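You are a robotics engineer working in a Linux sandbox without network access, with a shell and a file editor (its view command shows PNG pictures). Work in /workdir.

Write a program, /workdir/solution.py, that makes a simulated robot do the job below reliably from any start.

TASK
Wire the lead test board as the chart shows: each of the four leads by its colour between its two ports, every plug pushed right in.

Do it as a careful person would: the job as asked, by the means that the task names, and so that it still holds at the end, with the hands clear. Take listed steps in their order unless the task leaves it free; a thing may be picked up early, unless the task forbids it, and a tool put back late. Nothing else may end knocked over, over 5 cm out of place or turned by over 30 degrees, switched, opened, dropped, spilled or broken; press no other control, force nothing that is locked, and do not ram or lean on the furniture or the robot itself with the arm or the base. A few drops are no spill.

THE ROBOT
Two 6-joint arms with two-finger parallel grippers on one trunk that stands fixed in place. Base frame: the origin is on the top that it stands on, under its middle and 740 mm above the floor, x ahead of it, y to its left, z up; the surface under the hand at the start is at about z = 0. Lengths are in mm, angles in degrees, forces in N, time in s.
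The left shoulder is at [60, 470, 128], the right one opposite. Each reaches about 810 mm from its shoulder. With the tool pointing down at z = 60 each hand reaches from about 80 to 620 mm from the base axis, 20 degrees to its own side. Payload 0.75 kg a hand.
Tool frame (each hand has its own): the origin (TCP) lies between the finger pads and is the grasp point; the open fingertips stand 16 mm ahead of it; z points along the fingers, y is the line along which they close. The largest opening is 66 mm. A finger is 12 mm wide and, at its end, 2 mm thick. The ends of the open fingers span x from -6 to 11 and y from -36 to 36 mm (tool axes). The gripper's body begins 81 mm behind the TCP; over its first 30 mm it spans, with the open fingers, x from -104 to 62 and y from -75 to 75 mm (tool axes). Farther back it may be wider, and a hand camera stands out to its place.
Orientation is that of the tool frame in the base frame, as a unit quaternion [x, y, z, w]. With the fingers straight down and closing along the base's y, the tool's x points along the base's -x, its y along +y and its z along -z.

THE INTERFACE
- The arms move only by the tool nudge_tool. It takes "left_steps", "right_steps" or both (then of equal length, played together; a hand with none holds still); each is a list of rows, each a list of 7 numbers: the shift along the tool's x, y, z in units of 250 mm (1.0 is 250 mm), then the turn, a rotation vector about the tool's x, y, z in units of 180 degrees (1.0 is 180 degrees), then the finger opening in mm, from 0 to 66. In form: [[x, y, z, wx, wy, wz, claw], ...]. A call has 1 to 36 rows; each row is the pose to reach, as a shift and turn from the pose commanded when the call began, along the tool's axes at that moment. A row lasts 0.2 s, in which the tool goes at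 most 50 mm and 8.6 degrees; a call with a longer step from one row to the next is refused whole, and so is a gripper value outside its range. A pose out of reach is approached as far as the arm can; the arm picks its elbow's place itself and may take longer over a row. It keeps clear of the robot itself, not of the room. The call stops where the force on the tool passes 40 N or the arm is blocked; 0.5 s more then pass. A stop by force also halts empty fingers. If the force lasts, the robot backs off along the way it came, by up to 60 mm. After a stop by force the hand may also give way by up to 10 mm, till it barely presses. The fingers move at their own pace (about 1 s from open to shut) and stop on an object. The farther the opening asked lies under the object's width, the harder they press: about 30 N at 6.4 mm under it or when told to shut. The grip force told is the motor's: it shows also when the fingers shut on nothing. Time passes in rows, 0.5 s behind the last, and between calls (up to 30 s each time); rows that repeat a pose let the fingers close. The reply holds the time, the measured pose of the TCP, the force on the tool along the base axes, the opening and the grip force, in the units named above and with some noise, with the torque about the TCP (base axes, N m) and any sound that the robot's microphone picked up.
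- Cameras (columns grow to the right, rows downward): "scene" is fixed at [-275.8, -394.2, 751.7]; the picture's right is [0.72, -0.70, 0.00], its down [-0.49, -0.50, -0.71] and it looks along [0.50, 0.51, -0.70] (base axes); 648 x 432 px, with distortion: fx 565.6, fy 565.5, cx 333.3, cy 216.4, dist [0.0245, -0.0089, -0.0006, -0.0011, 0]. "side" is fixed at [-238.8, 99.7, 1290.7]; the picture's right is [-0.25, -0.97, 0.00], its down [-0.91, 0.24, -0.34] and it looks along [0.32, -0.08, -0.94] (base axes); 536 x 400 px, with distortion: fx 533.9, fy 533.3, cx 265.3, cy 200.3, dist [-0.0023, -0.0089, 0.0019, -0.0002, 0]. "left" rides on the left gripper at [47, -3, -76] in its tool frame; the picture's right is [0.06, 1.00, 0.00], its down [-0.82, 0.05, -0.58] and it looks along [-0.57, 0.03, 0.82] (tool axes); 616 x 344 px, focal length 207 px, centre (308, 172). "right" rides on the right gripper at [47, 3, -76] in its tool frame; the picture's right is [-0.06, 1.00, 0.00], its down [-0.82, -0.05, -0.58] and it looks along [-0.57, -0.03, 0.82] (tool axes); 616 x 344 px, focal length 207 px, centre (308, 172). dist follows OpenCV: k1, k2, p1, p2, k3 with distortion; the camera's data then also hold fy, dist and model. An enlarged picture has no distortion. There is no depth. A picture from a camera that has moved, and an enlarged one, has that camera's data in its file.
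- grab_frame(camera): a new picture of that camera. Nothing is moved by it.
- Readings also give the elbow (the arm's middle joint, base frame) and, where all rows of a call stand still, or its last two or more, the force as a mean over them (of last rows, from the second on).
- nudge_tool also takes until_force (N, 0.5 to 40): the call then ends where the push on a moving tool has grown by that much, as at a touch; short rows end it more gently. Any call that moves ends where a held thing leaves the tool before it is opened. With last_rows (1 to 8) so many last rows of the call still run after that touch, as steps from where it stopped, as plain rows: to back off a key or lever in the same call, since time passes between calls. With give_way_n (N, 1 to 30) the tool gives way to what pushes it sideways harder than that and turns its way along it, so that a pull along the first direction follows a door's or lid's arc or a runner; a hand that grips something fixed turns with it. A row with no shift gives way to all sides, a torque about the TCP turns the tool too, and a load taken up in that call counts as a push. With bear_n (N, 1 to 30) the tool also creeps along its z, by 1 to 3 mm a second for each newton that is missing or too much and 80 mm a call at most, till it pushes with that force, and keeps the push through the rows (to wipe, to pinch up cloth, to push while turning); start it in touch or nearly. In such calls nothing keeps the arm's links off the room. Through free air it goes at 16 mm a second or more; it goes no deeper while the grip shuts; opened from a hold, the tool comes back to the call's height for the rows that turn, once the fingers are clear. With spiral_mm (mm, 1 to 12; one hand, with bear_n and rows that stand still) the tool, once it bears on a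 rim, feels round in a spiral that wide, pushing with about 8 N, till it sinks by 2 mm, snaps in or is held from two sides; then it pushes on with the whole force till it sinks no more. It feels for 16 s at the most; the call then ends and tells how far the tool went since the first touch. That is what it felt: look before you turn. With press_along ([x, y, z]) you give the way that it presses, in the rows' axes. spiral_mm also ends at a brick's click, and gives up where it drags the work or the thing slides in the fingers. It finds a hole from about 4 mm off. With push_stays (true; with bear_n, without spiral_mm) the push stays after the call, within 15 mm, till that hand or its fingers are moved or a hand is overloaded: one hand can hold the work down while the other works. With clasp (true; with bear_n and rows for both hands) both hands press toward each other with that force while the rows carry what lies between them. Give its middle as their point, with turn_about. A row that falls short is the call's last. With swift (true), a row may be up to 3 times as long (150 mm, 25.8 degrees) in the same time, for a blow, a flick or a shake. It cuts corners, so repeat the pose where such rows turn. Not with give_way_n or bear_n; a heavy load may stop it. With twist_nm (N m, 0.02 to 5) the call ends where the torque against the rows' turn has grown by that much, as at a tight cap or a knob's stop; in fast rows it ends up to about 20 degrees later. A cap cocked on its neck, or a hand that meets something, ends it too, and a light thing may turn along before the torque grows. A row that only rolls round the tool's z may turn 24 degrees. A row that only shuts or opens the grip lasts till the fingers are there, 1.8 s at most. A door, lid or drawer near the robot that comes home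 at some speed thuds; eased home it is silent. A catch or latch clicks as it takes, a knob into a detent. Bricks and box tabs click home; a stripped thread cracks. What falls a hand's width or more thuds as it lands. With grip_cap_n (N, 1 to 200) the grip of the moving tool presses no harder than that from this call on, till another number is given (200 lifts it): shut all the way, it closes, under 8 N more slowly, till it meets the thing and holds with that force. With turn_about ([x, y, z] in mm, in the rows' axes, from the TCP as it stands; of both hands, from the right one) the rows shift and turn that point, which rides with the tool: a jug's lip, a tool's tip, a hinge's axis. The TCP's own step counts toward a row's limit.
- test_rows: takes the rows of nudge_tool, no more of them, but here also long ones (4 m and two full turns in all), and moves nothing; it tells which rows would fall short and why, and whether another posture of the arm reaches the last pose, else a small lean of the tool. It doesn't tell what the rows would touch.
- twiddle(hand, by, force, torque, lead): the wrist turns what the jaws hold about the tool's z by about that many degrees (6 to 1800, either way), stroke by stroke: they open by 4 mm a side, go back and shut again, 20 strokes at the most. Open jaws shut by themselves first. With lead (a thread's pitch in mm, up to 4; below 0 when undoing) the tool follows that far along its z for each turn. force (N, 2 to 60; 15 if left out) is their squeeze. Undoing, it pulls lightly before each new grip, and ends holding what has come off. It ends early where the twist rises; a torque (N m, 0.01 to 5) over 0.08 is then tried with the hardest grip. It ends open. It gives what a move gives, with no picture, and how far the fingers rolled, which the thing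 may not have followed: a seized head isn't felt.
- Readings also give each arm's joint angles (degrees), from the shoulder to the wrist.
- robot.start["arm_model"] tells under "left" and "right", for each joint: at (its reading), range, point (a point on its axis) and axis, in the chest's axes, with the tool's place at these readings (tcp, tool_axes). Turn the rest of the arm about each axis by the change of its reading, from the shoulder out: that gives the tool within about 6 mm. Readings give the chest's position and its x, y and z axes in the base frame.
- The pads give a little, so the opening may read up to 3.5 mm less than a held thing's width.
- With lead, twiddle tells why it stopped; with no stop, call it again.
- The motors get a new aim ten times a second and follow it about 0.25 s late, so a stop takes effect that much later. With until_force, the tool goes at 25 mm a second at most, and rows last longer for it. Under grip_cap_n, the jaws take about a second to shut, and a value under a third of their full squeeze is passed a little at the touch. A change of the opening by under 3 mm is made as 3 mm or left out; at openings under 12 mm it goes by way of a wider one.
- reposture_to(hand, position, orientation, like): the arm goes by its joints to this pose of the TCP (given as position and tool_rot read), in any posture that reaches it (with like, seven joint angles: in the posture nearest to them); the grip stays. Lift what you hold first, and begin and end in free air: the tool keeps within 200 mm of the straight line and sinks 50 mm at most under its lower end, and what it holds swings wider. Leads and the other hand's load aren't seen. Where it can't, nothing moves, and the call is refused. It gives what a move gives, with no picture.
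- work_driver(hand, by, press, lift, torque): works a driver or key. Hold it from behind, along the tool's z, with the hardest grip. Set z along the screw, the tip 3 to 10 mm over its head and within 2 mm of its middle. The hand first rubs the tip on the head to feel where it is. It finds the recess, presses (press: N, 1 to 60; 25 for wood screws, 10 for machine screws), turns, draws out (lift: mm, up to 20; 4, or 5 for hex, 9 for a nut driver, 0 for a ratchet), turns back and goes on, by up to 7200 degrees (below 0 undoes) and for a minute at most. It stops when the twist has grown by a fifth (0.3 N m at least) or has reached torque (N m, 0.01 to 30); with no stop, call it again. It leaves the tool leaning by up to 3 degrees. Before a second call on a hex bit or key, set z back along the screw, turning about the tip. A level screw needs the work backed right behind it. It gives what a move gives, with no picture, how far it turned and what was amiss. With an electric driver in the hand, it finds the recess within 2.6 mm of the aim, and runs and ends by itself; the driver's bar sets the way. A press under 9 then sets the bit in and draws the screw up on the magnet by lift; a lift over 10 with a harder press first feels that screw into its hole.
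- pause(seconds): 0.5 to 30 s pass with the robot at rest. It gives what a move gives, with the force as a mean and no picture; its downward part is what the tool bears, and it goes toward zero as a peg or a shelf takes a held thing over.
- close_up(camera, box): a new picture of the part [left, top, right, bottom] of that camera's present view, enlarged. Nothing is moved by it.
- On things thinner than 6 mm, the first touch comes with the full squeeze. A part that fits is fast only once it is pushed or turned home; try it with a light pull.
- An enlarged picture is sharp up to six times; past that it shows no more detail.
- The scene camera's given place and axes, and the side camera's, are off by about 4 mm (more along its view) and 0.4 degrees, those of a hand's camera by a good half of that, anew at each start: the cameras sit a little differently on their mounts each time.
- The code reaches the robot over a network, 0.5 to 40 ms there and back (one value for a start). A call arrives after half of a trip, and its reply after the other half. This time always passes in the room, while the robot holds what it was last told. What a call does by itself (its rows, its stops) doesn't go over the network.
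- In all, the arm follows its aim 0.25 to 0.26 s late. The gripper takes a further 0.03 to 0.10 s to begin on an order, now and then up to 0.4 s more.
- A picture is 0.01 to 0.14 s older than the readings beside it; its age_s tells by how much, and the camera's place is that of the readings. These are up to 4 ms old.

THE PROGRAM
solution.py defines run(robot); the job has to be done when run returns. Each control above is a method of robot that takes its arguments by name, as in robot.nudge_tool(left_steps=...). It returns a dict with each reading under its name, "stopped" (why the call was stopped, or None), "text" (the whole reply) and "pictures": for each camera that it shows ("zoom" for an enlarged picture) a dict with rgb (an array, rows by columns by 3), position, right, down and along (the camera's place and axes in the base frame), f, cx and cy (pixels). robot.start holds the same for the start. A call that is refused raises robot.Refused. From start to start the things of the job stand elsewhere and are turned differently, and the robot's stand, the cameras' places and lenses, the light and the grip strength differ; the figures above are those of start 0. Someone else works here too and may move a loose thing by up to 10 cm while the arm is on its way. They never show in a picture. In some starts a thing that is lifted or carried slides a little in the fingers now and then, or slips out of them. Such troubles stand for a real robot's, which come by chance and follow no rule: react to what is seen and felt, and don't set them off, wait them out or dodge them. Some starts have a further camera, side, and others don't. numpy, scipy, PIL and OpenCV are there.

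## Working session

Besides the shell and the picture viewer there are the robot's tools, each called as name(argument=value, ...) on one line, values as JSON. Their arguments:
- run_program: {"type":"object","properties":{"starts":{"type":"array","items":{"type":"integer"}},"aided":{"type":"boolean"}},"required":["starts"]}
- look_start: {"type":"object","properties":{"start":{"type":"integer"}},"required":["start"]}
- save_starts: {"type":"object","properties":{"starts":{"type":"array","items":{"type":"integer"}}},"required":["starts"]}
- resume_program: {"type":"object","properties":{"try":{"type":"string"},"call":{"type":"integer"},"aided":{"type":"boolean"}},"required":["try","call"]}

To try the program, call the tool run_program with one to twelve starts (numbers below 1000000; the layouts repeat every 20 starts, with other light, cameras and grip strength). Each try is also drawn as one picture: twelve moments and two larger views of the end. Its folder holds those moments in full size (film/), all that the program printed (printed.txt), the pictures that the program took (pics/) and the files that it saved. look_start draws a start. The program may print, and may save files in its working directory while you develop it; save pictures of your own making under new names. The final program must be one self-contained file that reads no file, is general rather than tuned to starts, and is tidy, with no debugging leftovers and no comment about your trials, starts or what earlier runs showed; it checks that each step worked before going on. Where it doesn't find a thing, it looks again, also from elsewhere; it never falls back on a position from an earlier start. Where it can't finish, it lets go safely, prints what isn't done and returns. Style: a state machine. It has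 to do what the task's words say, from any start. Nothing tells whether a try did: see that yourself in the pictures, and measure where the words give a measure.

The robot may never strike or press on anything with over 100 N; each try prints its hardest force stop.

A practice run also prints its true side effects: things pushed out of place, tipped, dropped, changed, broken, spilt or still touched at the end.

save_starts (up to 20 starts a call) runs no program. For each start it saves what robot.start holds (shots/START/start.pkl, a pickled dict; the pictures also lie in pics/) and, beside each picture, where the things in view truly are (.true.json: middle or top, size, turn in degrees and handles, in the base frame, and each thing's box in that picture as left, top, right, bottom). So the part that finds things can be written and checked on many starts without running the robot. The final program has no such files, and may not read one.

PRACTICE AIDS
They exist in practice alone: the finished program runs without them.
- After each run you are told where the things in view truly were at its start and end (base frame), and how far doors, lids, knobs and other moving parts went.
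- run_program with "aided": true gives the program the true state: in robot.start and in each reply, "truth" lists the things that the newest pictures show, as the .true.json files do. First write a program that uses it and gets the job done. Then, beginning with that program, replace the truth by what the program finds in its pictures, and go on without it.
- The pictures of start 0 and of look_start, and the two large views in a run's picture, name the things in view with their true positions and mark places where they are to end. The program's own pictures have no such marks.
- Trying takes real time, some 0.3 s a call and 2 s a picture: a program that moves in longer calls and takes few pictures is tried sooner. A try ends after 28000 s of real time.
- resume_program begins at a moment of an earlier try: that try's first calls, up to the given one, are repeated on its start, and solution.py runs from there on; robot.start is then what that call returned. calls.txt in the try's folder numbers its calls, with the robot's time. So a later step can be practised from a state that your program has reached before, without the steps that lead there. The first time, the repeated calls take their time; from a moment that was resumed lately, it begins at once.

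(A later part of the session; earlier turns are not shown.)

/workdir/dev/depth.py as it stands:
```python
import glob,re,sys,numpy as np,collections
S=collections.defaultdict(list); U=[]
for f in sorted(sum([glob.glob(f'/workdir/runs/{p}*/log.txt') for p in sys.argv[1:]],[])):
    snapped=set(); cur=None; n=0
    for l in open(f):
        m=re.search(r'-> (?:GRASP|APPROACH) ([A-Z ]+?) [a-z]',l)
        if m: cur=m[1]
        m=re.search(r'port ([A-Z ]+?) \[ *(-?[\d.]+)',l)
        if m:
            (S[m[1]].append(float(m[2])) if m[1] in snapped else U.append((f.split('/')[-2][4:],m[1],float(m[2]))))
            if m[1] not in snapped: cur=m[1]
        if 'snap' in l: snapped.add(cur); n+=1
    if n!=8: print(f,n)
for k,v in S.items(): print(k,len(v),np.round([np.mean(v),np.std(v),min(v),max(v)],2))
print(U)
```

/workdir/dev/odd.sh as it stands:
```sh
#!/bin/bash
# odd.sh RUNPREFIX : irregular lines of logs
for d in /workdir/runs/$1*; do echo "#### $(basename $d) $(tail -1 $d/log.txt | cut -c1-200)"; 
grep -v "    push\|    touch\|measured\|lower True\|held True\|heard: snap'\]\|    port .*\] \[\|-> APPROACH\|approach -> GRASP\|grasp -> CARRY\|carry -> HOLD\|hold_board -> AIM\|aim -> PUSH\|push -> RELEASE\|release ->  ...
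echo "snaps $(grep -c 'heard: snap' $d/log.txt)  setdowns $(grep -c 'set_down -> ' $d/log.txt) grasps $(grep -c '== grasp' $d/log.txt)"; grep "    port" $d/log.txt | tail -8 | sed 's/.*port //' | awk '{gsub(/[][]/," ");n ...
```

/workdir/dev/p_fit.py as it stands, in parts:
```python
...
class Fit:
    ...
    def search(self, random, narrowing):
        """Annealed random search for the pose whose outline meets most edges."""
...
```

run_program(starts=[256,253,202,207,224,246,241,209,222,259,235,251])

```text
start 256: the program ran to its end; ended at 625 s after 475 calls; force stops 0; side effects: none; picture: runs/029_start256/film.png
truly, at the start (base frame, mm): red lead middle [208.0, -227.0, 10.0]; red wide plug middle [181.0, -85.0, 13.0], turned 2.0 degrees; red narrow plug middle [225.0, -83.0, 13.0], turned 2.0 degrees; yellow lead middle [191.0, 201.0, 10.0]; yellow wide plug middle [175.0, 56.0, 13.0], turned -178.0 degrees; yellow barrel plug middle [219.0, 57.0, 14.0], turned -178.0 degrees; blue lead middle [288.0, 204.0, 10.0]; blue wide plug middle [271.0, 60.0, 13.0], turned -178.0 degrees; blue narrow plug middle [315.0, 61.0, 13.0], turned -178.0 degrees; green lead middle [304.0, -224.0, 10.0]; green jack plug middle [276.0, -78.0, 14.0], turned 2.0 degrees; green jack plug middle [320.0, -76.0, 14.0], turned 2.0 degrees; lead test board middle [308.0, -9.0, 69.0], turned -88.0 degrees; wiring chart middle [594.0, 44.0, 133.0], turned -89.0 degrees; blue polishing cloth middle [359.0, 524.0, 18.0], its own corners [[299.0, 597.0, 9.0], [337.0, 515.0, 1.0], [346.0, 469.0, 4.0], [412.0, 604.0, 1.0]], 26% lying open
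truly, at the end (base frame, mm): red lead middle [271.0, 138.0, 21.0]; red wide plug middle [359.0, 110.0, 41.0], turned -88.0 degrees; red narrow plug middle [354.0, 265.0, 40.0], turned -88.0 degrees; yellow lead middle [292.0, 105.0, 24.0]; yellow wide plug middle [355.0, 210.0, 40.0], turned -87.0 degrees; yellow barrel plug middle [366.0, -60.0, 40.0], turned -88.0 degrees; blue lead middle [318.0, -47.0, 20.0]; blue wide plug middle [361.0, 56.0, 40.0], turned -88.0 degrees; blue narrow plug middle [373.0, -225.0, 40.0], turned -88.0 degrees; green lead middle [299.0, -239.0, 22.0]; green jack plug middle [372.0, -114.0, 40.0], turned -87.0 degrees; green jack plug middle [378.0, -279.0, 40.0], turned -88.0 degrees; blue polishing cloth middle [359.0, 524.0, 18.0], its own corners [[299.0, 597.0, 9.0], [337.0, 515.0, 1.0], [346.0, 469.0, 4.0], [412.0, 604.0, 1.0]], 26% lying open; purple t-shirt middle [418.0, -568.0, 44.0], its own corners (two of the hem, then the upper outer ends) [[512.0, -560.0, 4.0], [408.0, -587.0, 2.0], [499.0, -439.0, 12.0], [487.0, -627.0, 1.0]], the middle of its top edge [308.0, -536.0, 4.0], 12% lying open; lead test board middle [309.0, -9.0, 69.0], turned -88.0 degrees
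All eight plugs are in as the chart shows.

start 253: the program ran to its end; ended at 576 s after 445 calls; force stops 0; side effects: none; picture: runs/029_start253/film.png
truly, at the start (base frame, mm): red lead middle [212.0, -239.0, 10.0]; red wide plug middle [195.0, -95.0, 13.0], turned -2.0 degrees; red narrow plug middle [239.0, -96.0, 13.0], turned -2.0 degrees; yellow lead middle [227.0, 189.0, 10.0]; yellow wide plug middle [200.0, 46.0, 13.0], turned 178.0 degrees; yellow barrel plug middle [244.0, 44.0, 14.0], turned 178.0 degrees; blue lead middle [323.0, 185.0, 10.0]; blue wide plug middle [296.0, 42.0, 13.0], turned 178.0 degrees; blue narrow plug middle [340.0, 40.0, 13.0], turned 178.0 degrees; green lead middle [308.0, -243.0, 10.0]; green jack plug middle [291.0, -95.0, 14.0], turned -2.0 degrees; green jack plug middle [335.0, -97.0, 14.0], turned -2.0 degrees; lead test board middle [328.0, -29.0, 69.0], turned -92.0 degrees; wiring chart middle [636.0, -59.0, 133.0], turned -89.0 degrees
truly, at the end (base frame, mm): red lead middle [303.0, 118.0, 21.0]; red wide plug middle [388.0, 86.0, 40.0], turned -92.0 degrees; red narrow plug middle [394.0, 240.0, 40.0], turned -92.0 degrees; yellow lead middle [322.0, 89.0, 23.0]; yellow wide plug middle [391.0, 187.0, 40.0], turned -92.0 degrees; yellow barrel plug middle [382.0, -84.0, 40.0], turned -92.0 degrees; blue lead middle [335.0, -66.0, 20.0]; blue wide plug middle [386.0, 32.0, 40.0], turned -93.0 degrees; blue narrow plug middle [376.0, -249.0, 40.0], turned -92.0 degrees; green lead middle [301.0, -259.0, 23.0]; green jack plug middle [383.0, -138.0, 40.0], turned -91.0 degrees; green jack plug middle [377.0, -303.0, 40.0], turned -93.0 degrees; blue polishing cloth middle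 [409.0, 474.0, 18.0], its own corners [[349.0, 547.0, 9.0], [387.0, 465.0, 1.0], [396.0, 419.0, 4.0], [462.0, 554.0, 1.0]], 26% lying open; lead test board middle [329.0, -29.0, 69.0], turned -92.0 degrees; purple t-shirt middle [468.0, -618.0, 44.0], its own corners (two of the hem, then the upper outer ends) [[562.0, -610.0, 4.0], [458.0, -637.0, 2.0], [549.0, -489.0, 12.0], [537.0, -677.0, 1.0]], the middle of its top edge [358.0, -586.0, 4.0], 12% lying open
All eight plugs are in as the chart shows.

start 202: the program ran to its end; ended at 570 s after 423 calls; force stops 0; side effects: none; picture: runs/029_start202/film.png
truly, at the start (base frame, mm): red lead middle [230.0, -254.0, 10.0]; red wide plug middle [213.0, -110.0, 13.0], turned -2.0 degrees; red narrow plug middle [257.0, -110.0, 13.0], turned -2.0 degrees; yellow lead middle [243.0, 174.0, 10.0]; yellow wide plug middle [217.0, 31.0, 13.0], turned 178.0 degrees; yellow barrel plug middle [261.0, 29.0, 14.0], turned 178.0 degrees; blue lead middle [339.0, 171.0, 10.0]; blue wide plug middle [313.0, 28.0, 13.0], turned 178.0 degrees; blue narrow plug middle [357.0, 26.0, 13.0], turned 178.0 degrees; green lead middle [326.0, -257.0, 10.0]; green jack plug middle [309.0, -109.0, 14.0], turned -2.0 degrees; green jack plug middle [353.0, -111.0, 14.0], turned -2.0 degrees; lead test board middle [345.0, -43.0, 69.0], turned -92.0 degrees; wiring chart middle [632.0, 4.0, 133.0], turned -92.0 degrees
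truly, at the end (base frame, mm): red lead middle [326.0, 97.0, 21.0]; red wide plug middle [403.0, 72.0, 41.0], turned -92.0 degrees; red narrow plug middle [409.0, 227.0, 40.0], turned -92.0 degrees; yellow lead middle [344.0, 75.0, 23.0]; yellow wide plug middle [406.0, 173.0, 40.0], turned -91.0 degrees; yellow barrel plug middle [398.0, -98.0, 40.0], turned -92.0 degrees; blue lead middle [354.0, -81.0, 20.0]; blue wide plug middle [402.0, 18.0, 40.0], turned -92.0 degrees; blue narrow plug middle [394.0, -263.0, 40.0], turned -92.0 degrees; green lead middle [318.0, -273.0, 22.0]; green jack plug middle [400.0, -152.0, 40.0], turned -91.0 degrees; green jack plug middle [395.0, -317.0, 40.0], turned -92.0 degrees; blue polishing cloth middle [409.0, 474.0, 18.0], its own corners [[349.0, 547.0, 9.0], [387.0, 465.0, 1.0], [396.0, 419.0, 4.0], [462.0, 554.0, 1.0]], 26% lying open; purple t-shirt middle [468.0, -618.0, 44.0], its own corners (two of the hem, then the upper outer ends) [[562.0, -610.0, 4.0], [458.0, -637.0, 2.0], [549.0, -489.0, 12.0], [537.0, -677.0, 1.0]], the middle of its top edge [358.0, -586.0, 4.0], 12% lying open; lead test board middle [345.0, -43.0, 69.0], turned -92.0 degrees; wiring chart middle [632.0, 4.0, 133.0], turned -92.0 degrees
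All eight plugs are in as the chart shows.

start 207: the program ran to its end; ended at 534 s after 405 calls; force stops 0; side effects: none; picture: runs/029_start207/film.png
truly, at the start (base frame, mm): red lead middle [190.0, -202.0, 10.0]; red wide plug middle [170.0, -58.0, 13.0], turned -1.0 degrees; red narrow plug middle [214.0, -58.0, 13.0], turned -1.0 degrees; yellow lead middle [197.0, 227.0, 10.0]; yellow wide plug middle [173.0, 83.0, 13.0], turned 179.0 degrees; yellow barrel plug middle [217.0, 82.0, 14.0], turned 179.0 degrees; blue lead middle [294.0, 224.0, 10.0]; blue wide plug middle [269.0, 81.0, 13.0], turned 179.0 degrees; blue narrow plug middle [313.0, 80.0, 13.0], turned 179.0 degrees; green lead middle [286.0, -203.0, 10.0]; green jack plug middle [266.0, -56.0, 14.0], turned -1.0 degrees; green jack plug middle [310.0, -57.0, 14.0], turned -1.0 degrees; lead test board middle [301.0, 10.0, 69.0], turned -91.0 degrees; wiring chart middle [595.0, 15.0, 133.0], turned -90.0 degrees; blue polishing cloth middle [359.0, 524.0, 18.0], its own corners [[299.0, 597.0, 9.0], [337.0, 515.0, 1.0], [346.0, 469.0, 4.0], [412.0, 604.0, 1.0]], 26% lying open
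truly, at the end (base frame, mm): red lead middle [278.0, 152.0, 21.0]; red wide plug middle [359.0, 126.0, 40.0], turned -91.0 degrees; red narrow plug middle [362.0, 281.0, 40.0], turned -91.0 degrees; yellow lead middle [294.0, 127.0, 23.0]; yellow wide plug middle [360.0, 227.0, 40.0], turned -91.0 degrees; yellow barrel plug middle [356.0, -44.0, 40.0], turned -91.0 degrees; blue lead middle [308.0, -27.0, 20.0]; blue wide plug middle [358.0, 72.0, 40.0], turned -92.0 degrees; blue narrow plug middle [353.0, -209.0, 40.0], turned -92.0 degrees; green lead middle [281.0, -219.0, 23.0]; green jack plug middle [358.0, -98.0, 40.0], turned -91.0 degrees; green jack plug middle [355.0, -263.0, 40.0], turned -92.0 degrees; blue polishing cloth middle [359.0, 524.0, 18.0], its own corners [[299.0, 597.0, 9.0], [337.0, 515.0, 1.0], [346.0, 469.0, 4.0], [412.0, 604.0, 1.0]], 26% lying open; purple t-shirt middle [418.0, -568.0, 44.0], its own corners (two of the hem, then the upper outer ends) [[512.0, -560.0, 4.0], [408.0, -587.0, 2.0], [499.0, -439.0, 12.0], [487.0, -627.0, 1.0]], the middle of its top edge [308.0, -536.0, 4.0], 12% lying open; lead test board middle [302.0, 10.0, 69.0], turned -91.0 degrees
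All eight plugs are in as the chart shows.

start 224: the program ran to its end; ended at 540 s after 409 calls; force stops 0; side effects: none; picture: runs/029_start224/film.png
truly, at the start (base frame, mm): red lead middle [252.0, -243.0, 10.0]; red wide plug middle [233.0, -100.0, 13.0], turned -1.0 degrees; red narrow plug middle [277.0, -100.0, 13.0], turned -1.0 degrees; yellow lead middle [262.0, 185.0, 10.0]; yellow wide plug middle [237.0, 41.0, 13.0], turned 179.0 degrees; yellow barrel plug middle [280.0, 40.0, 14.0], turned 179.0 degrees; blue lead middle [358.0, 182.0, 10.0]; blue wide plug middle [332.0, 39.0, 13.0], turned 179.0 degrees; blue narrow plug middle [376.0, 38.0, 13.0], turned 179.0 degrees; green lead middle [348.0, -245.0, 10.0]; green jack plug middle [329.0, -98.0, 14.0], turned -1.0 degrees; green jack plug middle [373.0, -99.0, 14.0], turned -1.0 degrees; lead test board middle [365.0, -32.0, 69.0], turned -91.0 degrees; wiring chart middle [645.0, -35.0, 133.0], turned -90.0 degrees
truly, at the end (base frame, mm): red lead middle [345.0, 110.0, 22.0]; red wide plug middle [422.0, 84.0, 41.0], turned -91.0 degrees; red narrow plug middle [427.0, 239.0, 40.0], turned -92.0 degrees; yellow lead middle [359.0, 87.0, 23.0]; yellow wide plug middle [425.0, 184.0, 40.0], turned -91.0 degrees; yellow barrel plug middle [419.0, -86.0, 40.0], turned -92.0 degrees; blue lead middle [371.0, -68.0, 21.0]; blue wide plug middle [421.0, 30.0, 40.0], turned -92.0 degrees; blue narrow plug middle [416.0, -251.0, 40.0], turned -93.0 degrees; green lead middle [330.0, -256.0, 20.0]; green jack plug middle [421.0, -141.0, 40.0], turned -91.0 degrees; green jack plug middle [417.0, -305.0, 40.0], turned -92.0 degrees; blue polishing cloth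 middle [409.0, 474.0, 18.0], its own corners [[349.0, 547.0, 9.0], [387.0, 465.0, 1.0], [396.0, 419.0, 4.0], [462.0, 554.0, 1.0]], 26% lying open; purple t-shirt middle [468.0, -618.0, 44.0], its own corners (two of the hem, then the upper outer ends) [[562.0, -610.0, 4.0], [458.0, -637.0, 2.0], [549.0, -489.0, 12.0], [537.0, -677.0, 1.0]], the middle of its top edge [358.0, -586.0, 4.0], 12% lying open; lead test board middle [365.0, -32.0, 69.0], turned -91.0 degrees
All eight plugs are in as the chart shows.

start 246: the program ran to its end; ended at 524 s after 392 calls; force stops 0; side effects: none; picture: runs/029_start246/film.png
truly, at the start (base frame, mm): red lead middle [231.0, -266.0, 10.0]; red wide plug middle [212.0, -122.0, 13.0], turned -1.0 degrees; red narrow plug middle [256.0, -122.0, 13.0], turned -1.0 degrees; yellow lead middle [241.0, 163.0, 10.0]; yellow wide plug middle [215.0, 19.0, 13.0], turned 179.0 degrees; yellow barrel plug middle [259.0, 18.0, 14.0], turned 179.0 degrees; blue lead middle [337.0, 160.0, 10.0]; blue wide plug middle [311.0, 17.0, 13.0], turned 179.0 degrees; blue narrow plug middle [355.0, 15.0, 13.0], turned 179.0 degrees; green lead middle [327.0, -268.0, 10.0]; green jack plug middle [308.0, -121.0, 14.0], turned -1.0 degrees; green jack plug middle [352.0, -122.0, 14.0], turned -1.0 degrees; lead test board middle [344.0, -54.0, 69.0], turned -91.0 degrees; wiring chart middle [637.0, -33.0, 133.0], turned -87.0 degrees
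truly, at the end (base frame, mm): red lead middle [322.0, 88.0, 21.0]; red wide plug middle [402.0, 61.0, 41.0], turned -91.0 degrees; red narrow plug middle [406.0, 216.0, 40.0], turned -91.0 degrees; yellow lead middle [337.0, 66.0, 24.0]; yellow wide plug middle [404.0, 162.0, 40.0], turned -91.0 degrees; yellow barrel plug middle [398.0, -108.0, 40.0], turned -92.0 degrees; blue lead middle [349.0, -92.0, 20.0]; blue wide plug middle [400.0, 7.0, 40.0], turned -91.0 degrees; blue narrow plug middle [395.0, -273.0, 40.0], turned -92.0 degrees; green lead middle [317.0, -282.0, 22.0]; green jack plug middle [400.0, -163.0, 40.0], turned -91.0 degrees; green jack plug middle [396.0, -328.0, 40.0], turned -92.0 degrees; blue polishing cloth middle [409.0, 474.0, 18.0], its own corners [[349.0, 547.0, 9.0], [387.0, 465.0, 1.0], [396.0, 419.0, 4.0], [462.0, 554.0, 1.0]], 26% lying open; purple t-shirt middle [468.0, -618.0, 44.0], its own corners (two of the hem, then the upper outer ends) [[562.0, -610.0, 4.0], [458.0, -637.0, 2.0], [549.0, -489.0, 12.0], [537.0, -677.0, 1.0]], the middle of its top edge [358.0, -586.0, 4.0], 12% lying open; lead test board middle [344.0, -54.0, 69.0], turned -91.0 degrees
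All eight plugs are in as the chart shows.

start 241: the program ran to its end; ended at 531 s after 395 calls; force stops 0; side effects: none; picture: runs/029_start241/film.png
truly, at the start (base frame, mm): red lead middle [205.0, -214.0, 10.0]; red wide plug middle [181.0, -71.0, 13.0], turned 1.0 degrees; red narrow plug middle [225.0, -69.0, 13.0], turned 1.0 degrees; yellow lead middle [200.0, 215.0, 10.0]; yellow wide plug middle [180.0, 70.0, 13.0], turned -179.0 degrees; yellow barrel plug middle [224.0, 71.0, 14.0], turned -179.0 degrees; blue lead middle [297.0, 215.0, 10.0]; blue wide plug middle [276.0, 71.0, 13.0], turned -179.0 degrees; blue narrow plug middle [320.0, 71.0, 13.0], turned -179.0 degrees; green lead middle [301.0, -213.0, 10.0]; green jack plug middle [277.0, -66.0, 14.0], turned 1.0 degrees; green jack plug middle [321.0, -66.0, 14.0], turned 1.0 degrees; lead test board middle [310.0, 1.0, 69.0], turned -89.0 degrees; wiring chart middle [598.0, 42.0, 133.0], turned -90.0 degrees
truly, at the end (base frame, mm): red lead middle [276.0, 146.0, 22.0]; red wide plug middle [364.0, 119.0, 41.0], turned -90.0 degrees; red narrow plug middle [363.0, 274.0, 40.0], turned -90.0 degrees; yellow lead middle [300.0, 119.0, 23.0]; yellow wide plug middle [363.0, 219.0, 40.0], turned -89.0 degrees; yellow barrel plug middle [366.0, -51.0, 40.0], turned -90.0 degrees; blue lead middle [318.0, -36.0, 20.0]; blue wide plug middle [365.0, 65.0, 40.0], turned -90.0 degrees; blue narrow plug middle [369.0, -216.0, 40.0], turned -89.0 degrees; green lead middle [295.0, -228.0, 22.0]; green jack plug middle [370.0, -105.0, 40.0], turned -89.0 degrees; green jack plug middle [372.0, -270.0, 40.0], turned -90.0 degrees; blue polishing cloth middle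 [359.0, 524.0, 18.0], its own corners [[299.0, 597.0, 9.0], [337.0, 515.0, 1.0], [346.0, 469.0, 4.0], [412.0, 604.0, 1.0]], 26% lying open; purple t-shirt middle [418.0, -568.0, 44.0], its own corners (two of the hem, then the upper outer ends) [[512.0, -560.0, 4.0], [408.0, -587.0, 2.0], [499.0, -439.0, 12.0], [487.0, -627.0, 1.0]], the middle of its top edge [308.0, -536.0, 4.0], 12% lying open; lead test board middle [311.0, 1.0, 69.0], turned -89.0 degrees
All eight plugs are in as the chart shows.

start 209: the program ran to its end; ended at 700 s after 540 calls; force stops 1, the hardest at 40 N; side effects: none; picture: runs/029_start209/film.png
truly, at the start (base frame, mm): red lead middle [250.0, -254.0, 10.0]; red wide plug middle [229.0, -110.0, 13.0], turned -1.0 degrees; red narrow plug middle [273.0, -110.0, 13.0], turned -1.0 degrees; yellow lead middle [254.0, 175.0, 10.0]; yellow wide plug middle [231.0, 31.0, 13.0], turned 179.0 degrees; yellow barrel plug middle [275.0, 30.0, 14.0], turned 179.0 degrees; blue lead middle [351.0, 173.0, 10.0]; blue wide plug middle [327.0, 30.0, 13.0], turned 179.0 degrees; blue narrow plug middle [371.0, 29.0, 13.0], turned 179.0 degrees; green lead middle [346.0, -255.0, 10.0]; green jack plug middle [325.0, -108.0, 14.0], turned -1.0 degrees; green jack plug middle [369.0, -108.0, 14.0], turned -1.0 degrees; lead test board middle [360.0, -41.0, 69.0], turned -91.0 degrees; wiring chart middle [645.0, -35.0, 133.0], turned -90.0 degrees
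truly, at the end (base frame, mm): red lead middle [335.0, 102.0, 21.0]; red wide plug middle [419.0, 75.0, 41.0], turned -90.0 degrees; red narrow plug middle [420.0, 230.0, 40.0], turned -90.0 degrees; yellow lead middle [354.0, 76.0, 23.0]; yellow wide plug middle [419.0, 176.0, 40.0], turned -89.0 degrees; yellow barrel plug middle [418.0, -95.0, 40.0], turned -90.0 degrees; blue lead middle [370.0, -78.0, 24.0]; blue wide plug middle [418.0, 21.0, 40.0], turned -90.0 degrees; blue narrow plug middle [418.0, -260.0, 40.0], turned -91.0 degrees; green lead middle [296.0, -241.0, 18.0]; green jack plug middle [421.0, -149.0, 40.0], turned -90.0 degrees; green jack plug middle [421.0, -314.0, 40.0], turned -91.0 degrees; blue polishing cloth middle [409.0, 474.0, 18.0], its own corners [[349.0, 547.0, 9.0], [387.0, 465.0, 1.0], [396.0, 419.0, 4.0], [462.0, 554.0, 1.0]], 26% lying open; purple t-shirt middle [468.0, -618.0, 44.0], its own corners (two of the hem, then the upper outer ends) [[562.0, -610.0, 4.0], [458.0, -637.0, 2.0], [549.0, -489.0, 12.0], [537.0, -677.0, 1.0]], the middle of its top edge [358.0, -586.0, 4.0], 12% lying open; lead test board middle [364.0, -42.0, 69.0], turned -90.0 degrees
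All eight plugs are in as the chart shows.

start 222: the program ran to its end; ended at 556 s after 411 calls; force stops 0; side effects: none; picture: runs/029_start222/film.png
truly, at the start (base frame, mm): red lead middle [230.0, -254.0, 10.0]; red wide plug middle [213.0, -110.0, 13.0], turned -2.0 degrees; red narrow plug middle [257.0, -110.0, 13.0], turned -2.0 degrees; yellow lead middle [243.0, 174.0, 10.0]; yellow wide plug middle [217.0, 31.0, 13.0], turned 178.0 degrees; yellow barrel plug middle [261.0, 29.0, 14.0], turned 178.0 degrees; blue lead middle [339.0, 171.0, 10.0]; blue wide plug middle [313.0, 28.0, 13.0], turned 178.0 degrees; blue narrow plug middle [357.0, 26.0, 13.0], turned 178.0 degrees; green lead middle [326.0, -257.0, 10.0]; green jack plug middle [309.0, -109.0, 14.0], turned -2.0 degrees; green jack plug middle [353.0, -111.0, 14.0], turned -2.0 degrees; lead test board middle [345.0, -43.0, 69.0], turned -92.0 degrees; wiring chart middle [632.0, 4.0, 133.0], turned -92.0 degrees; blue polishing cloth middle [409.0, 474.0, 18.0], its own corners [[349.0, 547.0, 9.0], [387.0, 465.0, 1.0], [396.0, 419.0, 4.0], [462.0, 554.0, 1.0]], 26% lying open
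truly, at the end (base frame, mm): red lead middle [328.0, 94.0, 20.0]; red wide plug middle [403.0, 72.0, 40.0], turned -92.0 degrees; red narrow plug middle [409.0, 227.0, 40.0], turned -92.0 degrees; yellow lead middle [335.0, 75.0, 25.0]; yellow wide plug middle [406.0, 173.0, 40.0], turned -92.0 degrees; yellow barrel plug middle [398.0, -98.0, 40.0], turned -92.0 degrees; blue lead middle [353.0, -82.0, 20.0]; blue wide plug middle [402.0, 18.0, 40.0], turned -92.0 degrees; blue narrow plug middle [394.0, -263.0, 40.0], turned -92.0 degrees; green lead middle [320.0, -272.0, 22.0]; green jack plug middle [400.0, -152.0, 40.0], turned -91.0 degrees; green jack plug middle [395.0, -317.0, 40.0], turned -92.0 degrees; blue polishing cloth middle [409.0, 474.0, 18.0], its own corners [[349.0, 547.0, 9.0], [387.0, 465.0, 1.0], [396.0, 419.0, 4.0], [462.0, 554.0, 1.0]], 26% lying open; purple t-shirt middle [468.0, -618.0, 44.0], its own corners (two of the hem, then the upper outer ends) [[562.0, -610.0, 4.0], [458.0, -637.0, 2.0], [549.0, -489.0, 12.0], [537.0, -677.0, 1.0]], the middle of its top edge [358.0, -586.0, 4.0], 12% lying open; lead test board middle [345.0, -43.0, 69.0], turned -92.0 degrees; wiring chart middle [632.0, 4.0, 133.0], turned -92.0 degrees
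All eight plugs are in as the chart shows.

start 259: the program ran to its end; ended at 544 s after 417 calls; force stops 0; side effects: none; picture: runs/029_start259/film.png
truly, at the start (base frame, mm): red lead middle [188.0, -216.0, 10.0]; red wide plug middle [165.0, -73.0, 13.0], turned 0.0 degrees; red narrow plug middle [209.0, -71.0, 13.0], turned 0.0 degrees; yellow lead middle [185.0, 213.0, 10.0]; yellow wide plug middle [164.0, 69.0, 13.0], turned -180.0 degrees; yellow barrel plug middle [208.0, 69.0, 14.0], turned -180.0 degrees; blue lead middle [281.0, 213.0, 10.0]; blue wide plug middle [260.0, 69.0, 13.0], turned -180.0 degrees; blue narrow plug middle [304.0, 69.0, 13.0], turned -180.0 degrees; green lead middle [284.0, -215.0, 10.0]; green jack plug middle [261.0, -68.0, 14.0], turned 0.0 degrees; green jack plug middle [305.0, -68.0, 14.0], turned 0.0 degrees; lead test board middle [294.0, -1.0, 69.0], turned -90.0 degrees; wiring chart middle [593.0, 2.0, 133.0], turned -89.0 degrees; blue polishing cloth middle [359.0, 524.0, 18.0], its own corners [[299.0, 597.0, 9.0], [337.0, 515.0, 1.0], [346.0, 469.0, 4.0], [412.0, 604.0, 1.0]], 26% lying open
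truly, at the end (base frame, mm): red lead middle [257.0, 144.0, 25.0]; red wide plug middle [348.0, 116.0, 40.0], turned -90.0 degrees; red narrow plug middle [348.0, 271.0, 40.0], turned -90.0 degrees; yellow lead middle [282.0, 121.0, 20.0]; yellow wide plug middle [348.0, 217.0, 40.0], turned -90.0 degrees; yellow barrel plug middle [350.0, -54.0, 40.0], turned -90.0 degrees; blue lead middle [303.0, -39.0, 20.0]; blue wide plug middle [349.0, 62.0, 40.0], turned -90.0 degrees; blue narrow plug middle [351.0, -219.0, 40.0], turned -91.0 degrees; green lead middle [277.0, -230.0, 22.0]; green jack plug middle [353.0, -108.0, 40.0], turned -89.0 degrees; green jack plug middle [354.0, -273.0, 40.0], turned -90.0 degrees; blue polishing cloth middle [359.0, 524.0, 18.0], its own corners [[299.0, 597.0, 9.0], [337.0, 515.0, 1.0], [346.0, 469.0, 4.0], [412.0, 604.0, 1.0]], 26% lying open; purple t-shirt middle [418.0, -568.0, 44.0], its own corners (two of the hem, then the upper outer ends) [[512.0, -560.0, 4.0], [408.0, -587.0, 2.0], [499.0, -439.0, 12.0], [487.0, -627.0, 1.0]], the middle of its top edge [308.0, -536.0, 4.0], 12% lying open; lead test board middle [295.0, -1.0, 69.0], turned -90.0 degrees
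All eight plugs are in as the chart shows.

start 235: the program ran to its end; ended at 526 s after 402 calls; force stops 0; side effects: none; picture: runs/029_start235/film.png
truly, at the start (base frame, mm): red lead middle [246.0, -213.0, 10.0]; red wide plug middle [223.0, -70.0, 13.0], turned 0.0 degrees; red narrow plug middle [267.0, -69.0, 13.0], turned 0.0 degrees; yellow lead middle [244.0, 215.0, 10.0]; yellow wide plug middle [223.0, 71.0, 13.0], turned -180.0 degrees; yellow barrel plug middle [267.0, 71.0, 14.0], turned -180.0 degrees; blue lead middle [340.0, 215.0, 10.0]; blue wide plug middle [319.0, 72.0, 13.0], turned -180.0 degrees; blue narrow plug middle [363.0, 71.0, 13.0], turned -180.0 degrees; green lead middle [342.0, -213.0, 10.0]; green jack plug middle [319.0, -66.0, 14.0], turned 0.0 degrees; green jack plug middle [363.0, -66.0, 14.0], turned 0.0 degrees; lead test board middle [353.0, 1.0, 69.0], turned -90.0 degrees; wiring chart middle [635.0, 50.0, 133.0], turned -93.0 degrees
truly, at the end (base frame, mm): red lead middle [329.0, 143.0, 21.0]; red wide plug middle [408.0, 119.0, 40.0], turned -90.0 degrees; red narrow plug middle [408.0, 274.0, 40.0], turned -90.0 degrees; yellow lead middle [343.0, 119.0, 23.0]; yellow wide plug middle [407.0, 219.0, 40.0], turned -89.0 degrees; yellow barrel plug middle [409.0, -51.0, 40.0], turned -90.0 degrees; blue lead middle [360.0, -35.0, 20.0]; blue wide plug middle [408.0, 65.0, 40.0], turned -90.0 degrees; blue narrow plug middle [410.0, -216.0, 40.0], turned -90.0 degrees; green lead middle [338.0, -229.0, 23.0]; green jack plug middle [412.0, -106.0, 40.0], turned -89.0 degrees; green jack plug middle [413.0, -270.0, 40.0], turned -90.0 degrees; blue polishing cloth middle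 [408.0, 524.0, 18.0], its own corners [[349.0, 597.0, 9.0], [387.0, 515.0, 1.0], [396.0, 469.0, 4.0], [462.0, 604.0, 1.0]], 26% lying open; purple t-shirt middle [469.0, -567.0, 44.0], its own corners (two of the hem, then the upper outer ends) [[562.0, -559.0, 4.0], [458.0, -586.0, 2.0], [549.0, -439.0, 12.0], [537.0, -627.0, 1.0]], the middle of its top edge [358.0, -536.0, 4.0], 12% lying open; lead test board middle [354.0, 1.0, 69.0], turned -90.0 degrees; wiring chart middle [635.0, 50.0, 133.0], turned -93.0 degrees
All eight plugs are in as the chart shows.

start 251: the program ran to its end; ended at 636 s after 494 calls; force stops 0; side effects: none; picture: runs/029_start251/film.png
truly, at the start (base frame, mm): red lead middle [241.0, -175.0, 10.0]; red wide plug middle [218.0, -32.0, 13.0], turned 1.0 degrees; red narrow plug middle [262.0, -31.0, 13.0], turned 1.0 degrees; yellow lead middle [236.0, 253.0, 10.0]; yellow wide plug middle [216.0, 109.0, 13.0], turned -179.0 degrees; yellow barrel plug middle [260.0, 109.0, 14.0], turned -179.0 degrees; blue lead middle [333.0, 253.0, 10.0]; blue wide plug middle [312.0, 110.0, 13.0], turned -179.0 degrees; blue narrow plug middle [356.0, 109.0, 13.0], turned -179.0 degrees; green lead middle [337.0, -174.0, 10.0]; green jack plug middle [313.0, -28.0, 14.0], turned 1.0 degrees; green jack plug middle [357.0, -27.0, 14.0], turned 1.0 degrees; lead test board middle [347.0, 39.0, 69.0], turned -89.0 degrees; wiring chart middle [642.0, 86.0, 133.0], turned -89.0 degrees
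truly, at the end (base frame, mm): red lead middle [319.0, 178.0, 24.0]; red wide plug middle [402.0, 157.0, 41.0], turned -90.0 degrees; red narrow plug middle [400.0, 311.0, 40.0], turned -87.0 degrees; yellow lead middle [337.0, 161.0, 20.0]; yellow wide plug middle [401.0, 258.0, 40.0], turned -89.0 degrees; yellow barrel plug middle [404.0, -13.0, 40.0], turned -90.0 degrees; blue lead middle [356.0, 4.0, 22.0]; blue wide plug middle [402.0, 103.0, 40.0], turned -90.0 degrees; blue narrow plug middle [406.0, -178.0, 40.0], turned -91.0 degrees; green lead middle [319.0, -185.0, 20.0]; green jack plug middle [408.0, -67.0, 40.0], turned -89.0 degrees; green jack plug middle [410.0, -232.0, 40.0], turned -90.0 degrees; blue polishing cloth middle [409.0, 574.0, 18.0], its own corners [[349.0, 647.0, 9.0], [387.0, 565.0, 1.0], [396.0, 519.0, 4.0], [462.0, 654.0, 1.0]], 26% lying open; purple t-shirt middle [468.0, -518.0, 44.0], its own corners (two of the hem, then the upper outer ends) [[562.0, -510.0, 4.0], [458.0, -537.0, 2.0], [549.0, -389.0, 12.0], [537.0, -577.0, 1.0]], the middle of its top edge [358.0, -486.0, 4.0], 12% lying open; lead test board middle [349.0, 39.0, 69.0], turned -89.0 degrees
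All eight plugs are in as the chart shows.
```

```bash
cd /workdir/dev; ./odd.sh 029 130 | grep -v "survey -> CHOOSE\|board .* None\|approach -> CHOOSE" | cut -c1-140; python depth.py 029 | tail -3
```

```text
#### 029_start202 [423] cpu 24.42 {'set down PHONE DOCK POWER': 2}
[220]     lower False [2.61 2.93 6.51]
snaps 8  setdowns 5 grasps 13
0.3/-0/0 0.2/1/0 -0.0/3/1 0.2/2/-0 0.3/1/0 0.4/1/0 0.6/1/-1 0.3/1/-0 
#### 029_start207 [405] cpu 23.41 {}
snaps 8  setdowns 3 grasps 11
-0.1/0/0 -0.3/1/0 0.3/3/0 0.1/2/-1 0.7/-0/0 0.2/1/-0 1.0/0/-1 0.9/-1/-1 
#### 029_start209 [540] cpu 30.91 {'jam SPEAKER AUX': 2}
[76]   robot: stopped in row 1 (right hand): the force on the tool passed its limit at 40 N (the readings are from after the stop)
[78] == push -> AIM  t=94.7
[78] == aim -> HOLD_BOARD  t=94.7
[101]     loosen 8 (1.5,)
[101] == push -> AIM  t=120.8
[105] == aim -> SET_DOWN  t=129.7
[396] == choose -> SURVEY POWER PACK OUT A t=515.9
snaps 8  setdowns 5 grasps 13
0.1/-0/-0 -0.1/1/1 0.2/2/-0 0.2/3/0 0.2/1/0 -0.0/2/0 0.2/1/-1 0.5/1/-0 
#### 029_start222 [411] cpu 24.43 {}
[53]     loosen 8 (1.5,)
snaps 8  setdowns 4 grasps 12
0.2/-0/0 0.2/1/-0 -0.2/1/-0 -0.5/2/0 0.4/0/1 0.2/1/-0 0.5/0/-0 0.9/0/-0 
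#### 029_start224 [409] cpu 23.79 {}
snaps 8  setdowns 4 grasps 12
0.7/0/-0 0.6/1/0 0.3/4/0 -0.1/2/-1 0.0/1/0 0.1/1/-0 0.7/0/-1 0.9/1/-0 
#### 029_start235 [402] cpu 22.00 {}
snaps 8  setdowns 3 grasps 11
-0.0/-0/-0 -0.1/1/0 0.2/2/-0 0.4/2/0 0.2/1/0 0.2/1/0 0.8/1/-1 0.4/1/-1 
#### 029_start241 [395] cpu 23.60 {}
[234]     move short left [ 1.09 -1.77 15.64]
snaps 8  setdowns 3 grasps 11
0.2/1/0 -0.0/-1/-0 -0.3/2/-0 -0.2/4/0 0.3/1/0 0.1/0/-0 1.0/1/-0 0.6/-0/-0 
#### 029_start246 [392] cpu 22.19 {}
snaps 8  setdowns 3 grasps 11
-0.2/1/0 0.1/0/-0 0.0/4/1 0.0/2/-0 0.7/1/0 0.7/0/-1 0.5/1/-1 0.1/0/-0 
#### 029_start251 [494] cpu 24.39 {'stroke SPEAKER AUX': 7, 'stroke SPEAKER POWER': 14}
[70] == push -> AIM  t=87.4
snaps 8  setdowns 3 grasps 11
-0.0/1/2 0.0/1/-0 -0.0/2/-0 0.5/4/0 0.4/1/0 0.2/1/0 0.4/0/-2 0.6/1/-1 
#### 029_start253 [445] cpu 24.42 {'stroke POWER PACK OUT B': 9}
[109] == choose -> SURVEY SPEAKER POWER t=142.5
snaps 8  setdowns 3 grasps 11
0.5/0/-0 0.7/1/0 0.3/3/0 0.2/2/-1 0.2/1/-0 0.2/1/0 1.0/0/-1 0.7/0/-0 
#### 029_start256 [475] cpu 25.86 {'set down METER IN': 2}
[72] == check_seat -> HOLD_BOARD  t=92.6
[76] == hold_board -> PUSH_HOME [ 94.19 -96.54  85.64] F [-0.2 -3.2 27.1] t=100.5
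[87] == push_home -> RELEASE  t=113.7
[364] == aim -> SET_DOWN  t=491.2
[458] == inspect -> CHECK_SEAT  t=611.2
snaps 8  setdowns 4 grasps 12
0.0/0/0 -0.3/2/0 -0.2/2/-0 -0.1/5/-0 0.4/1/0 0.4/1/0 0.7/0/-1 0.4/0/-0 
#### 029_start259 [417] cpu 23.76 {}
snaps 8  setdowns 3 grasps 11
0.3/-0/0 -0.2/1/-0 0.0/2/-1 0.1/2/1 0.1/1/-0 0.6/0/0 0.8/-0/-2 1.1/0/-0 
METER IN 25 [ 0.27  0.2  -0.06  0.69]
POWER PACK OUT A 25 [ 0.05  0.31 -0.85  0.45]
[('start256', 'SPEAKER AUX', -4.48), ('start256', 'SPEAKER AUX', -4.07)]
```

```bash
cd /workdir/dev; for s in 209:106 251:90 256:72; do echo "## $s"; awk -F'[][]' -v n=${s#*:} '$2>=36 && $2<=n' ../runs/029_start${s%:*}/log.txt | cut -c1-125 | grep -v "== "; done; echo; awk -F'[][]' '$2>=170 && $2<=235' ../runs/029_start251/log.txt | cut -c1-125 | grep "touch\|held"
```

```text
## 209:106
[42]     measured green jack (10,-68,14) 90 m0.80
[46]     lower True [ 1.2  -0.37  1.16]
[59]     held True [ 1.01 -0.13 -0.7 ] [ 0.   -0.42  0.44] 0.73 0.71 1.06
[62]     touch [3.52 0.7  2.76]
[63]     push 6 [3.61 1.68 1.48] [-24.1  -6.4   4.2] 21.80
[64]     push 9 [3.68 1.83 1.36] [-22.3  -2.9   8.5] 21.60
[65]     push 12 [3.88 1.99 0.96] [-22.9  -3.1   8.8] 21.40
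[68]     touch [2.72 0.23 1.39]
[69]     push 6 [3.94 1.03 1.71] [-12.1  -3.    1. ] 19.80
[70]     push 9 [4.04 1.1  1.69] [-22.8  -4.5   2. ] 20.60
[71]     push 12 [4.07 1.14 1.69] [-27.9  -6.2   2.7] 19.90
[72]     push 15 [4.11 1.17 1.42] [-33.5  -7.5   3.7] 20.80
[73]     push 17.50 [4.58 1.27 1.3 ] [-37.5  -8.1   1.8] 20.20
[74]     push 20 [6.1  1.28 1.46] [-38.   -8.8   2.6] 20.40
[75]     push 22 [8.29 1.17 2.  ] [-39.4  -7.2  -0.5] 20.40
[76]   robot: stopped in row 1 (right hand): the force on the tool passed its limit at 40 N (the readings are from after the 
[77]     held True [-3.04 -0.4  -1.2 ] [ 0.   -0.38 -0.67] 0.74 0.71 2.35
[88]     held True [-2.99 -0.29 -1.23] [ 0.   -0.37 -0.15] 0.78 0.74 2.28
[91]     touch [3.35 1.2  2.59]
[92]     push 6 [3.5  1.21 1.93] [-24.2  -6.1   5.1] 23.30
[93]     push 9 [3.59 1.24 1.15] [-16.   -0.7  10.1] 23.10
[94]     push 12 [4.1  1.37 0.46] [-27.7  -5.7   5.7] 22.20
[95]     push 15 [4.39 1.33 0.06] [-29.6  -6.8   3.7] 23.40
[96]     push 17.50 [ 7.49  1.34 -0.38] [-30.5  -5.   -0.7] 16.40
[97]     push 20 [11.42  1.13  1.39] [-34.3  -7.7  -3.8] 16.20
[98]     push 22 [19.79  2.31  6.19] [-29.9  -5.1   1.8] 16.70
[100]     held True [-10.14  -0.86  -7.44] [-6.56 27.5  -1.29] 0.12 0.53 0.73
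[101]     loosen 8 (1.5,)
[103]     held True [-13.45  -0.65  -4.1 ] [-6.11 20.33 -1.57] 0.58 0.76 0.69
## 251:90
[37]     lower True [-0.29  0.93  0.64]
[41]     board right None
[48]     held True [ 0.99 -0.2   0.22] [-0.   -1.14 -0.21] 0.76 0.76 1.86
[51]     touch [ 1.88 -0.35  2.66]
[53]     touch [1.76 0.91 2.25]
[55]     touch [1.87 0.21 2.04]
[57]     held True [ 0.96 -0.19  0.22] [-0.   -1.07 -0.18] 0.77 0.77 1.84
[60]     touch [ 2.1  -0.42  0.85]
[61]     push 6 [ 2.75 -0.43  0.01] [-15.4  -6.3  -2.7] 21.40
[62]     push 9 [ 2.93 -0.42 -0.13] [-19.7  -6.6  -2. ] 20.80
[63]     push 12 [ 7.   -0.32  1.14] [-14.7  -6.2  -5.1] 20.90
[64]     push 15 [ 9.19 -0.22  1.43] [-25.8  -6.2  -2.7] 21.40
[65]     push 17.50 [ 9.5  -0.07  1.45] [-34.  -10.6  -0.8] 21.30
[66]     push 20 [10.14 -0.01  0.89] [-36.5 -13.3  -1.6] 19.80
[67]     push 22 [11.79 -0.15  1.  ] [-35.8 -10.4  -1.8] 19.30
[69]     held True [ 0.32 -0.34 -0.89] [-0.    1.34 -0.65] 0.74 0.75 1.29
[72]     held True [ 0.75 -0.17 -1.8 ] [-0.    3.44 -0.13] 0.72 0.74 2.53
[75]     touch [1.58 1.16 2.45]
[77]     touch [1.6  0.89 2.29]
[79]     touch [2.58 0.24 0.7 ]
[80]     push 6 [ 5.29 -0.08 -0.07] [-11.5  -5.2  -2.5] 20.40
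[81]     push 9 [ 8.66 -0.33  0.07] [-11.5  -4.2  -3.5] 19.90
[82]     push 12 [11.06 -0.18  0.13] [-21.3  -9.   -4.5] 20.20
[83]   robot:  ['heard: snap']
[83]     push 15 [15.45  0.04  0.37] [-21.8  -7.7  -6.2] 20.60
[84]     push 14 [15.5   0.03  0.32] [-22.2  -7.2   0.3] 20.00
## 256:72
[36]     lower True [-0.03 -1.34  0.41]
[47]     held True [ 2.85 -0.08  0.06] [-0.   -0.39  0.03] 0.74 0.74 1.32
[50]     touch [1.79 2.32 2.82]
[52]     touch [ 2.49 -0.02  0.5 ]
[53]     push 6 [ 4.8   0.16 -0.57] [-12.2  -6.8  -4.6] 20.30
[54]     push 9 [6.1  0.03 0.44] [-11.4  -4.7  -7. ] 20.60
[55]     push 12 [8.92 0.5  1.93] [-15.6  -6.   -3.4] 19.20
[56]     push 15 [9.41 0.65 1.86] [-27.8  -9.5  -1.6] 19.80
[57]     push 17.50 [10.16  0.68  1.62] [-29.2  -9.4  -0.6] 19.30
[58]     push 20 [11.76  0.67  1.63] [-32.3  -9.6  -1.2] 19.70
[59]     push 22 [14.08  0.5   2.  ] [-34.6 -10.   -5.5] 18.90
[61]     held True [-1.46 -0.21 -1.82] [-0.    2.96 -0.62] 0.77 0.79 2.86
[69]     port SPEAKER AUX [-4.48 -0.   -0.1 ] [ 0.    0.78 -0.85] 0.91
[72]     port SPEAKER AUX [-4.07  0.18 -0.08] [-0.    0.26 -0.8 ] 0.92

[172]     touch [ 1.03 -0.63  1.38]
[178]     touch [1.46 1.39 1.83]
[180]     touch [1.53 2.29 1.7 ]
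[182]     held True [ 0.86 -0.24 -1.48] [-0.15 -1.33 -0.4 ] 0.79 0.81 1.44
[185]     touch [1.5  0.69 1.91]
[187]     touch [1.37 0.59 0.88]
[193]     touch [ 1.37 -0.23  1.43]
[199]     held True [ 0.83 -0.34 -1.43] [-0.04 -1.47 -0.67] 0.79 0.80 1.35
[202]     touch [ 1.58 -0.81  1.49]
[204]     touch [ 1.92  0.57 -0.88]
[210]     touch [1.95 0.1  2.24]
[212]     held True [ 0.59 -0.28 -2.32] [-0.24  2.15 -0.46] 0.73 0.81 0.97
[215]     touch [ 1.59 -1.39  1.06]
[217]     touch [ 1.55 -2.2   0.84]
[219]     touch [1.87 0.4  1.18]
[225]     held True [ 0.49 -0.33 -2.79] [ 0.01  3.69 -0.57] 0.78 0.79 1.06
[228]     touch [1.91 2.03 1.74]
[230]     touch [ 1.97 -0.48  0.75]
```

```bash
cd /workdir/dev; cat > touch.py <<'E'
import glob,re,sys,numpy as np,collections
F=collections.defaultdict(list); N=collections.defaultdict(list); B=[]
vec=lambda l:np.array(re.search(r'\[([^\]]*)\]',l[l.index(']')+1:])[1].split(),float)
for f in sorted(sum([glob.glob(f'/workdir/runs/{p}*/log.txt') for p in sys.argv[1:]],[])):
    n=0
    for l in open(f):
        m=re.search(r'-> GRASP ([A-Z ]+?) [a-z].* (left|right) ',l)
        if m: key=(m[2],m[1]); n=0
        if '    touch' in l:
            if n==0: F[key].append(vec(l))
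            n+=1
        if 'aim -> PUSH' in l: N[key].append(n)
for k in sorted(F):
    a=np.array(F[k]); print(k,len(a),np.median(a,0).round(1),a.std(0).round(1),'strokes',np.mean(N[k]).round(1),max(N[k]))
E
python touch.py 019 020 023 024 025 029; awk -F'[][]' '$2>=345 && $2<=366' ../runs/029_start256/log.txt | cut -c1-165
```

```text
('left', 'METER IN') 51 [ 0.6 -0.2  0.6] [0.6 1.2 1.2] strokes 2.2 10
('left', 'METER OUT') 51 [1.4 0.2 0.8] [0.4 1.  1.1] strokes 1.6 4
('left', 'PHONE DOCK POWER') 37 [2.1 0.4 0.2] [0.6 1.3 1.8] strokes 1.6 5
('left', 'POWER PACK OUT A') 51 [1.8 0.6 1.4] [0.5 1.3 1.3] strokes 2.9 9
('left', 'POWER PACK OUT B') 51 [2.  0.9 0.7] [0.5 1.3 1.3] strokes 2.4 9
('right', 'PHONE DOCK AUDIO') 51 [ 1.5 -0.9  0.6] [0.6 1.1 1.5] strokes 1.5 3
('right', 'PHONE DOCK POWER') 14 [ 2.  -0.4  0.6] [0.4 0.5 0.8] strokes 1.4 3
('right', 'SPEAKER AUX') 52 [ 1.5 -0.1  1. ] [0.7 1.1 1. ] strokes 1.7 7
('right', 'SPEAKER POWER') 52 [0.7 0.4 0.5] [0.5 1.1 1.2] strokes 2.3 14
[346]     measured red narrow (-45,26,16) 61 p3 r-11 m0.92
[346] == approach -> GRASP METER IN red narrow (-45,26,16) 61 p3 r-11 m0.92 left direct=True [-50.  24.  30.] z[ 0.39  0.22 -0.9 ] t=460.2
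[348]     lower True [-0.6   0.11  0.3 ]
[350] == grasp -> CARRY w 12.9 grip 26.3 t=468.4
[353] == carry -> HOLD_BOARD  t=474.4
[360] == hold_board -> AIM [ 93.33  88.9  103.51] F [-1.9 -2.  26.9] t=485.1
[362]     held True [-1.79  0.07  0.5 ] [ -0.05 -19.27  -0.05] 0.65 0.83 1.68
[364] == aim -> SET_DOWN  t=491.2
```

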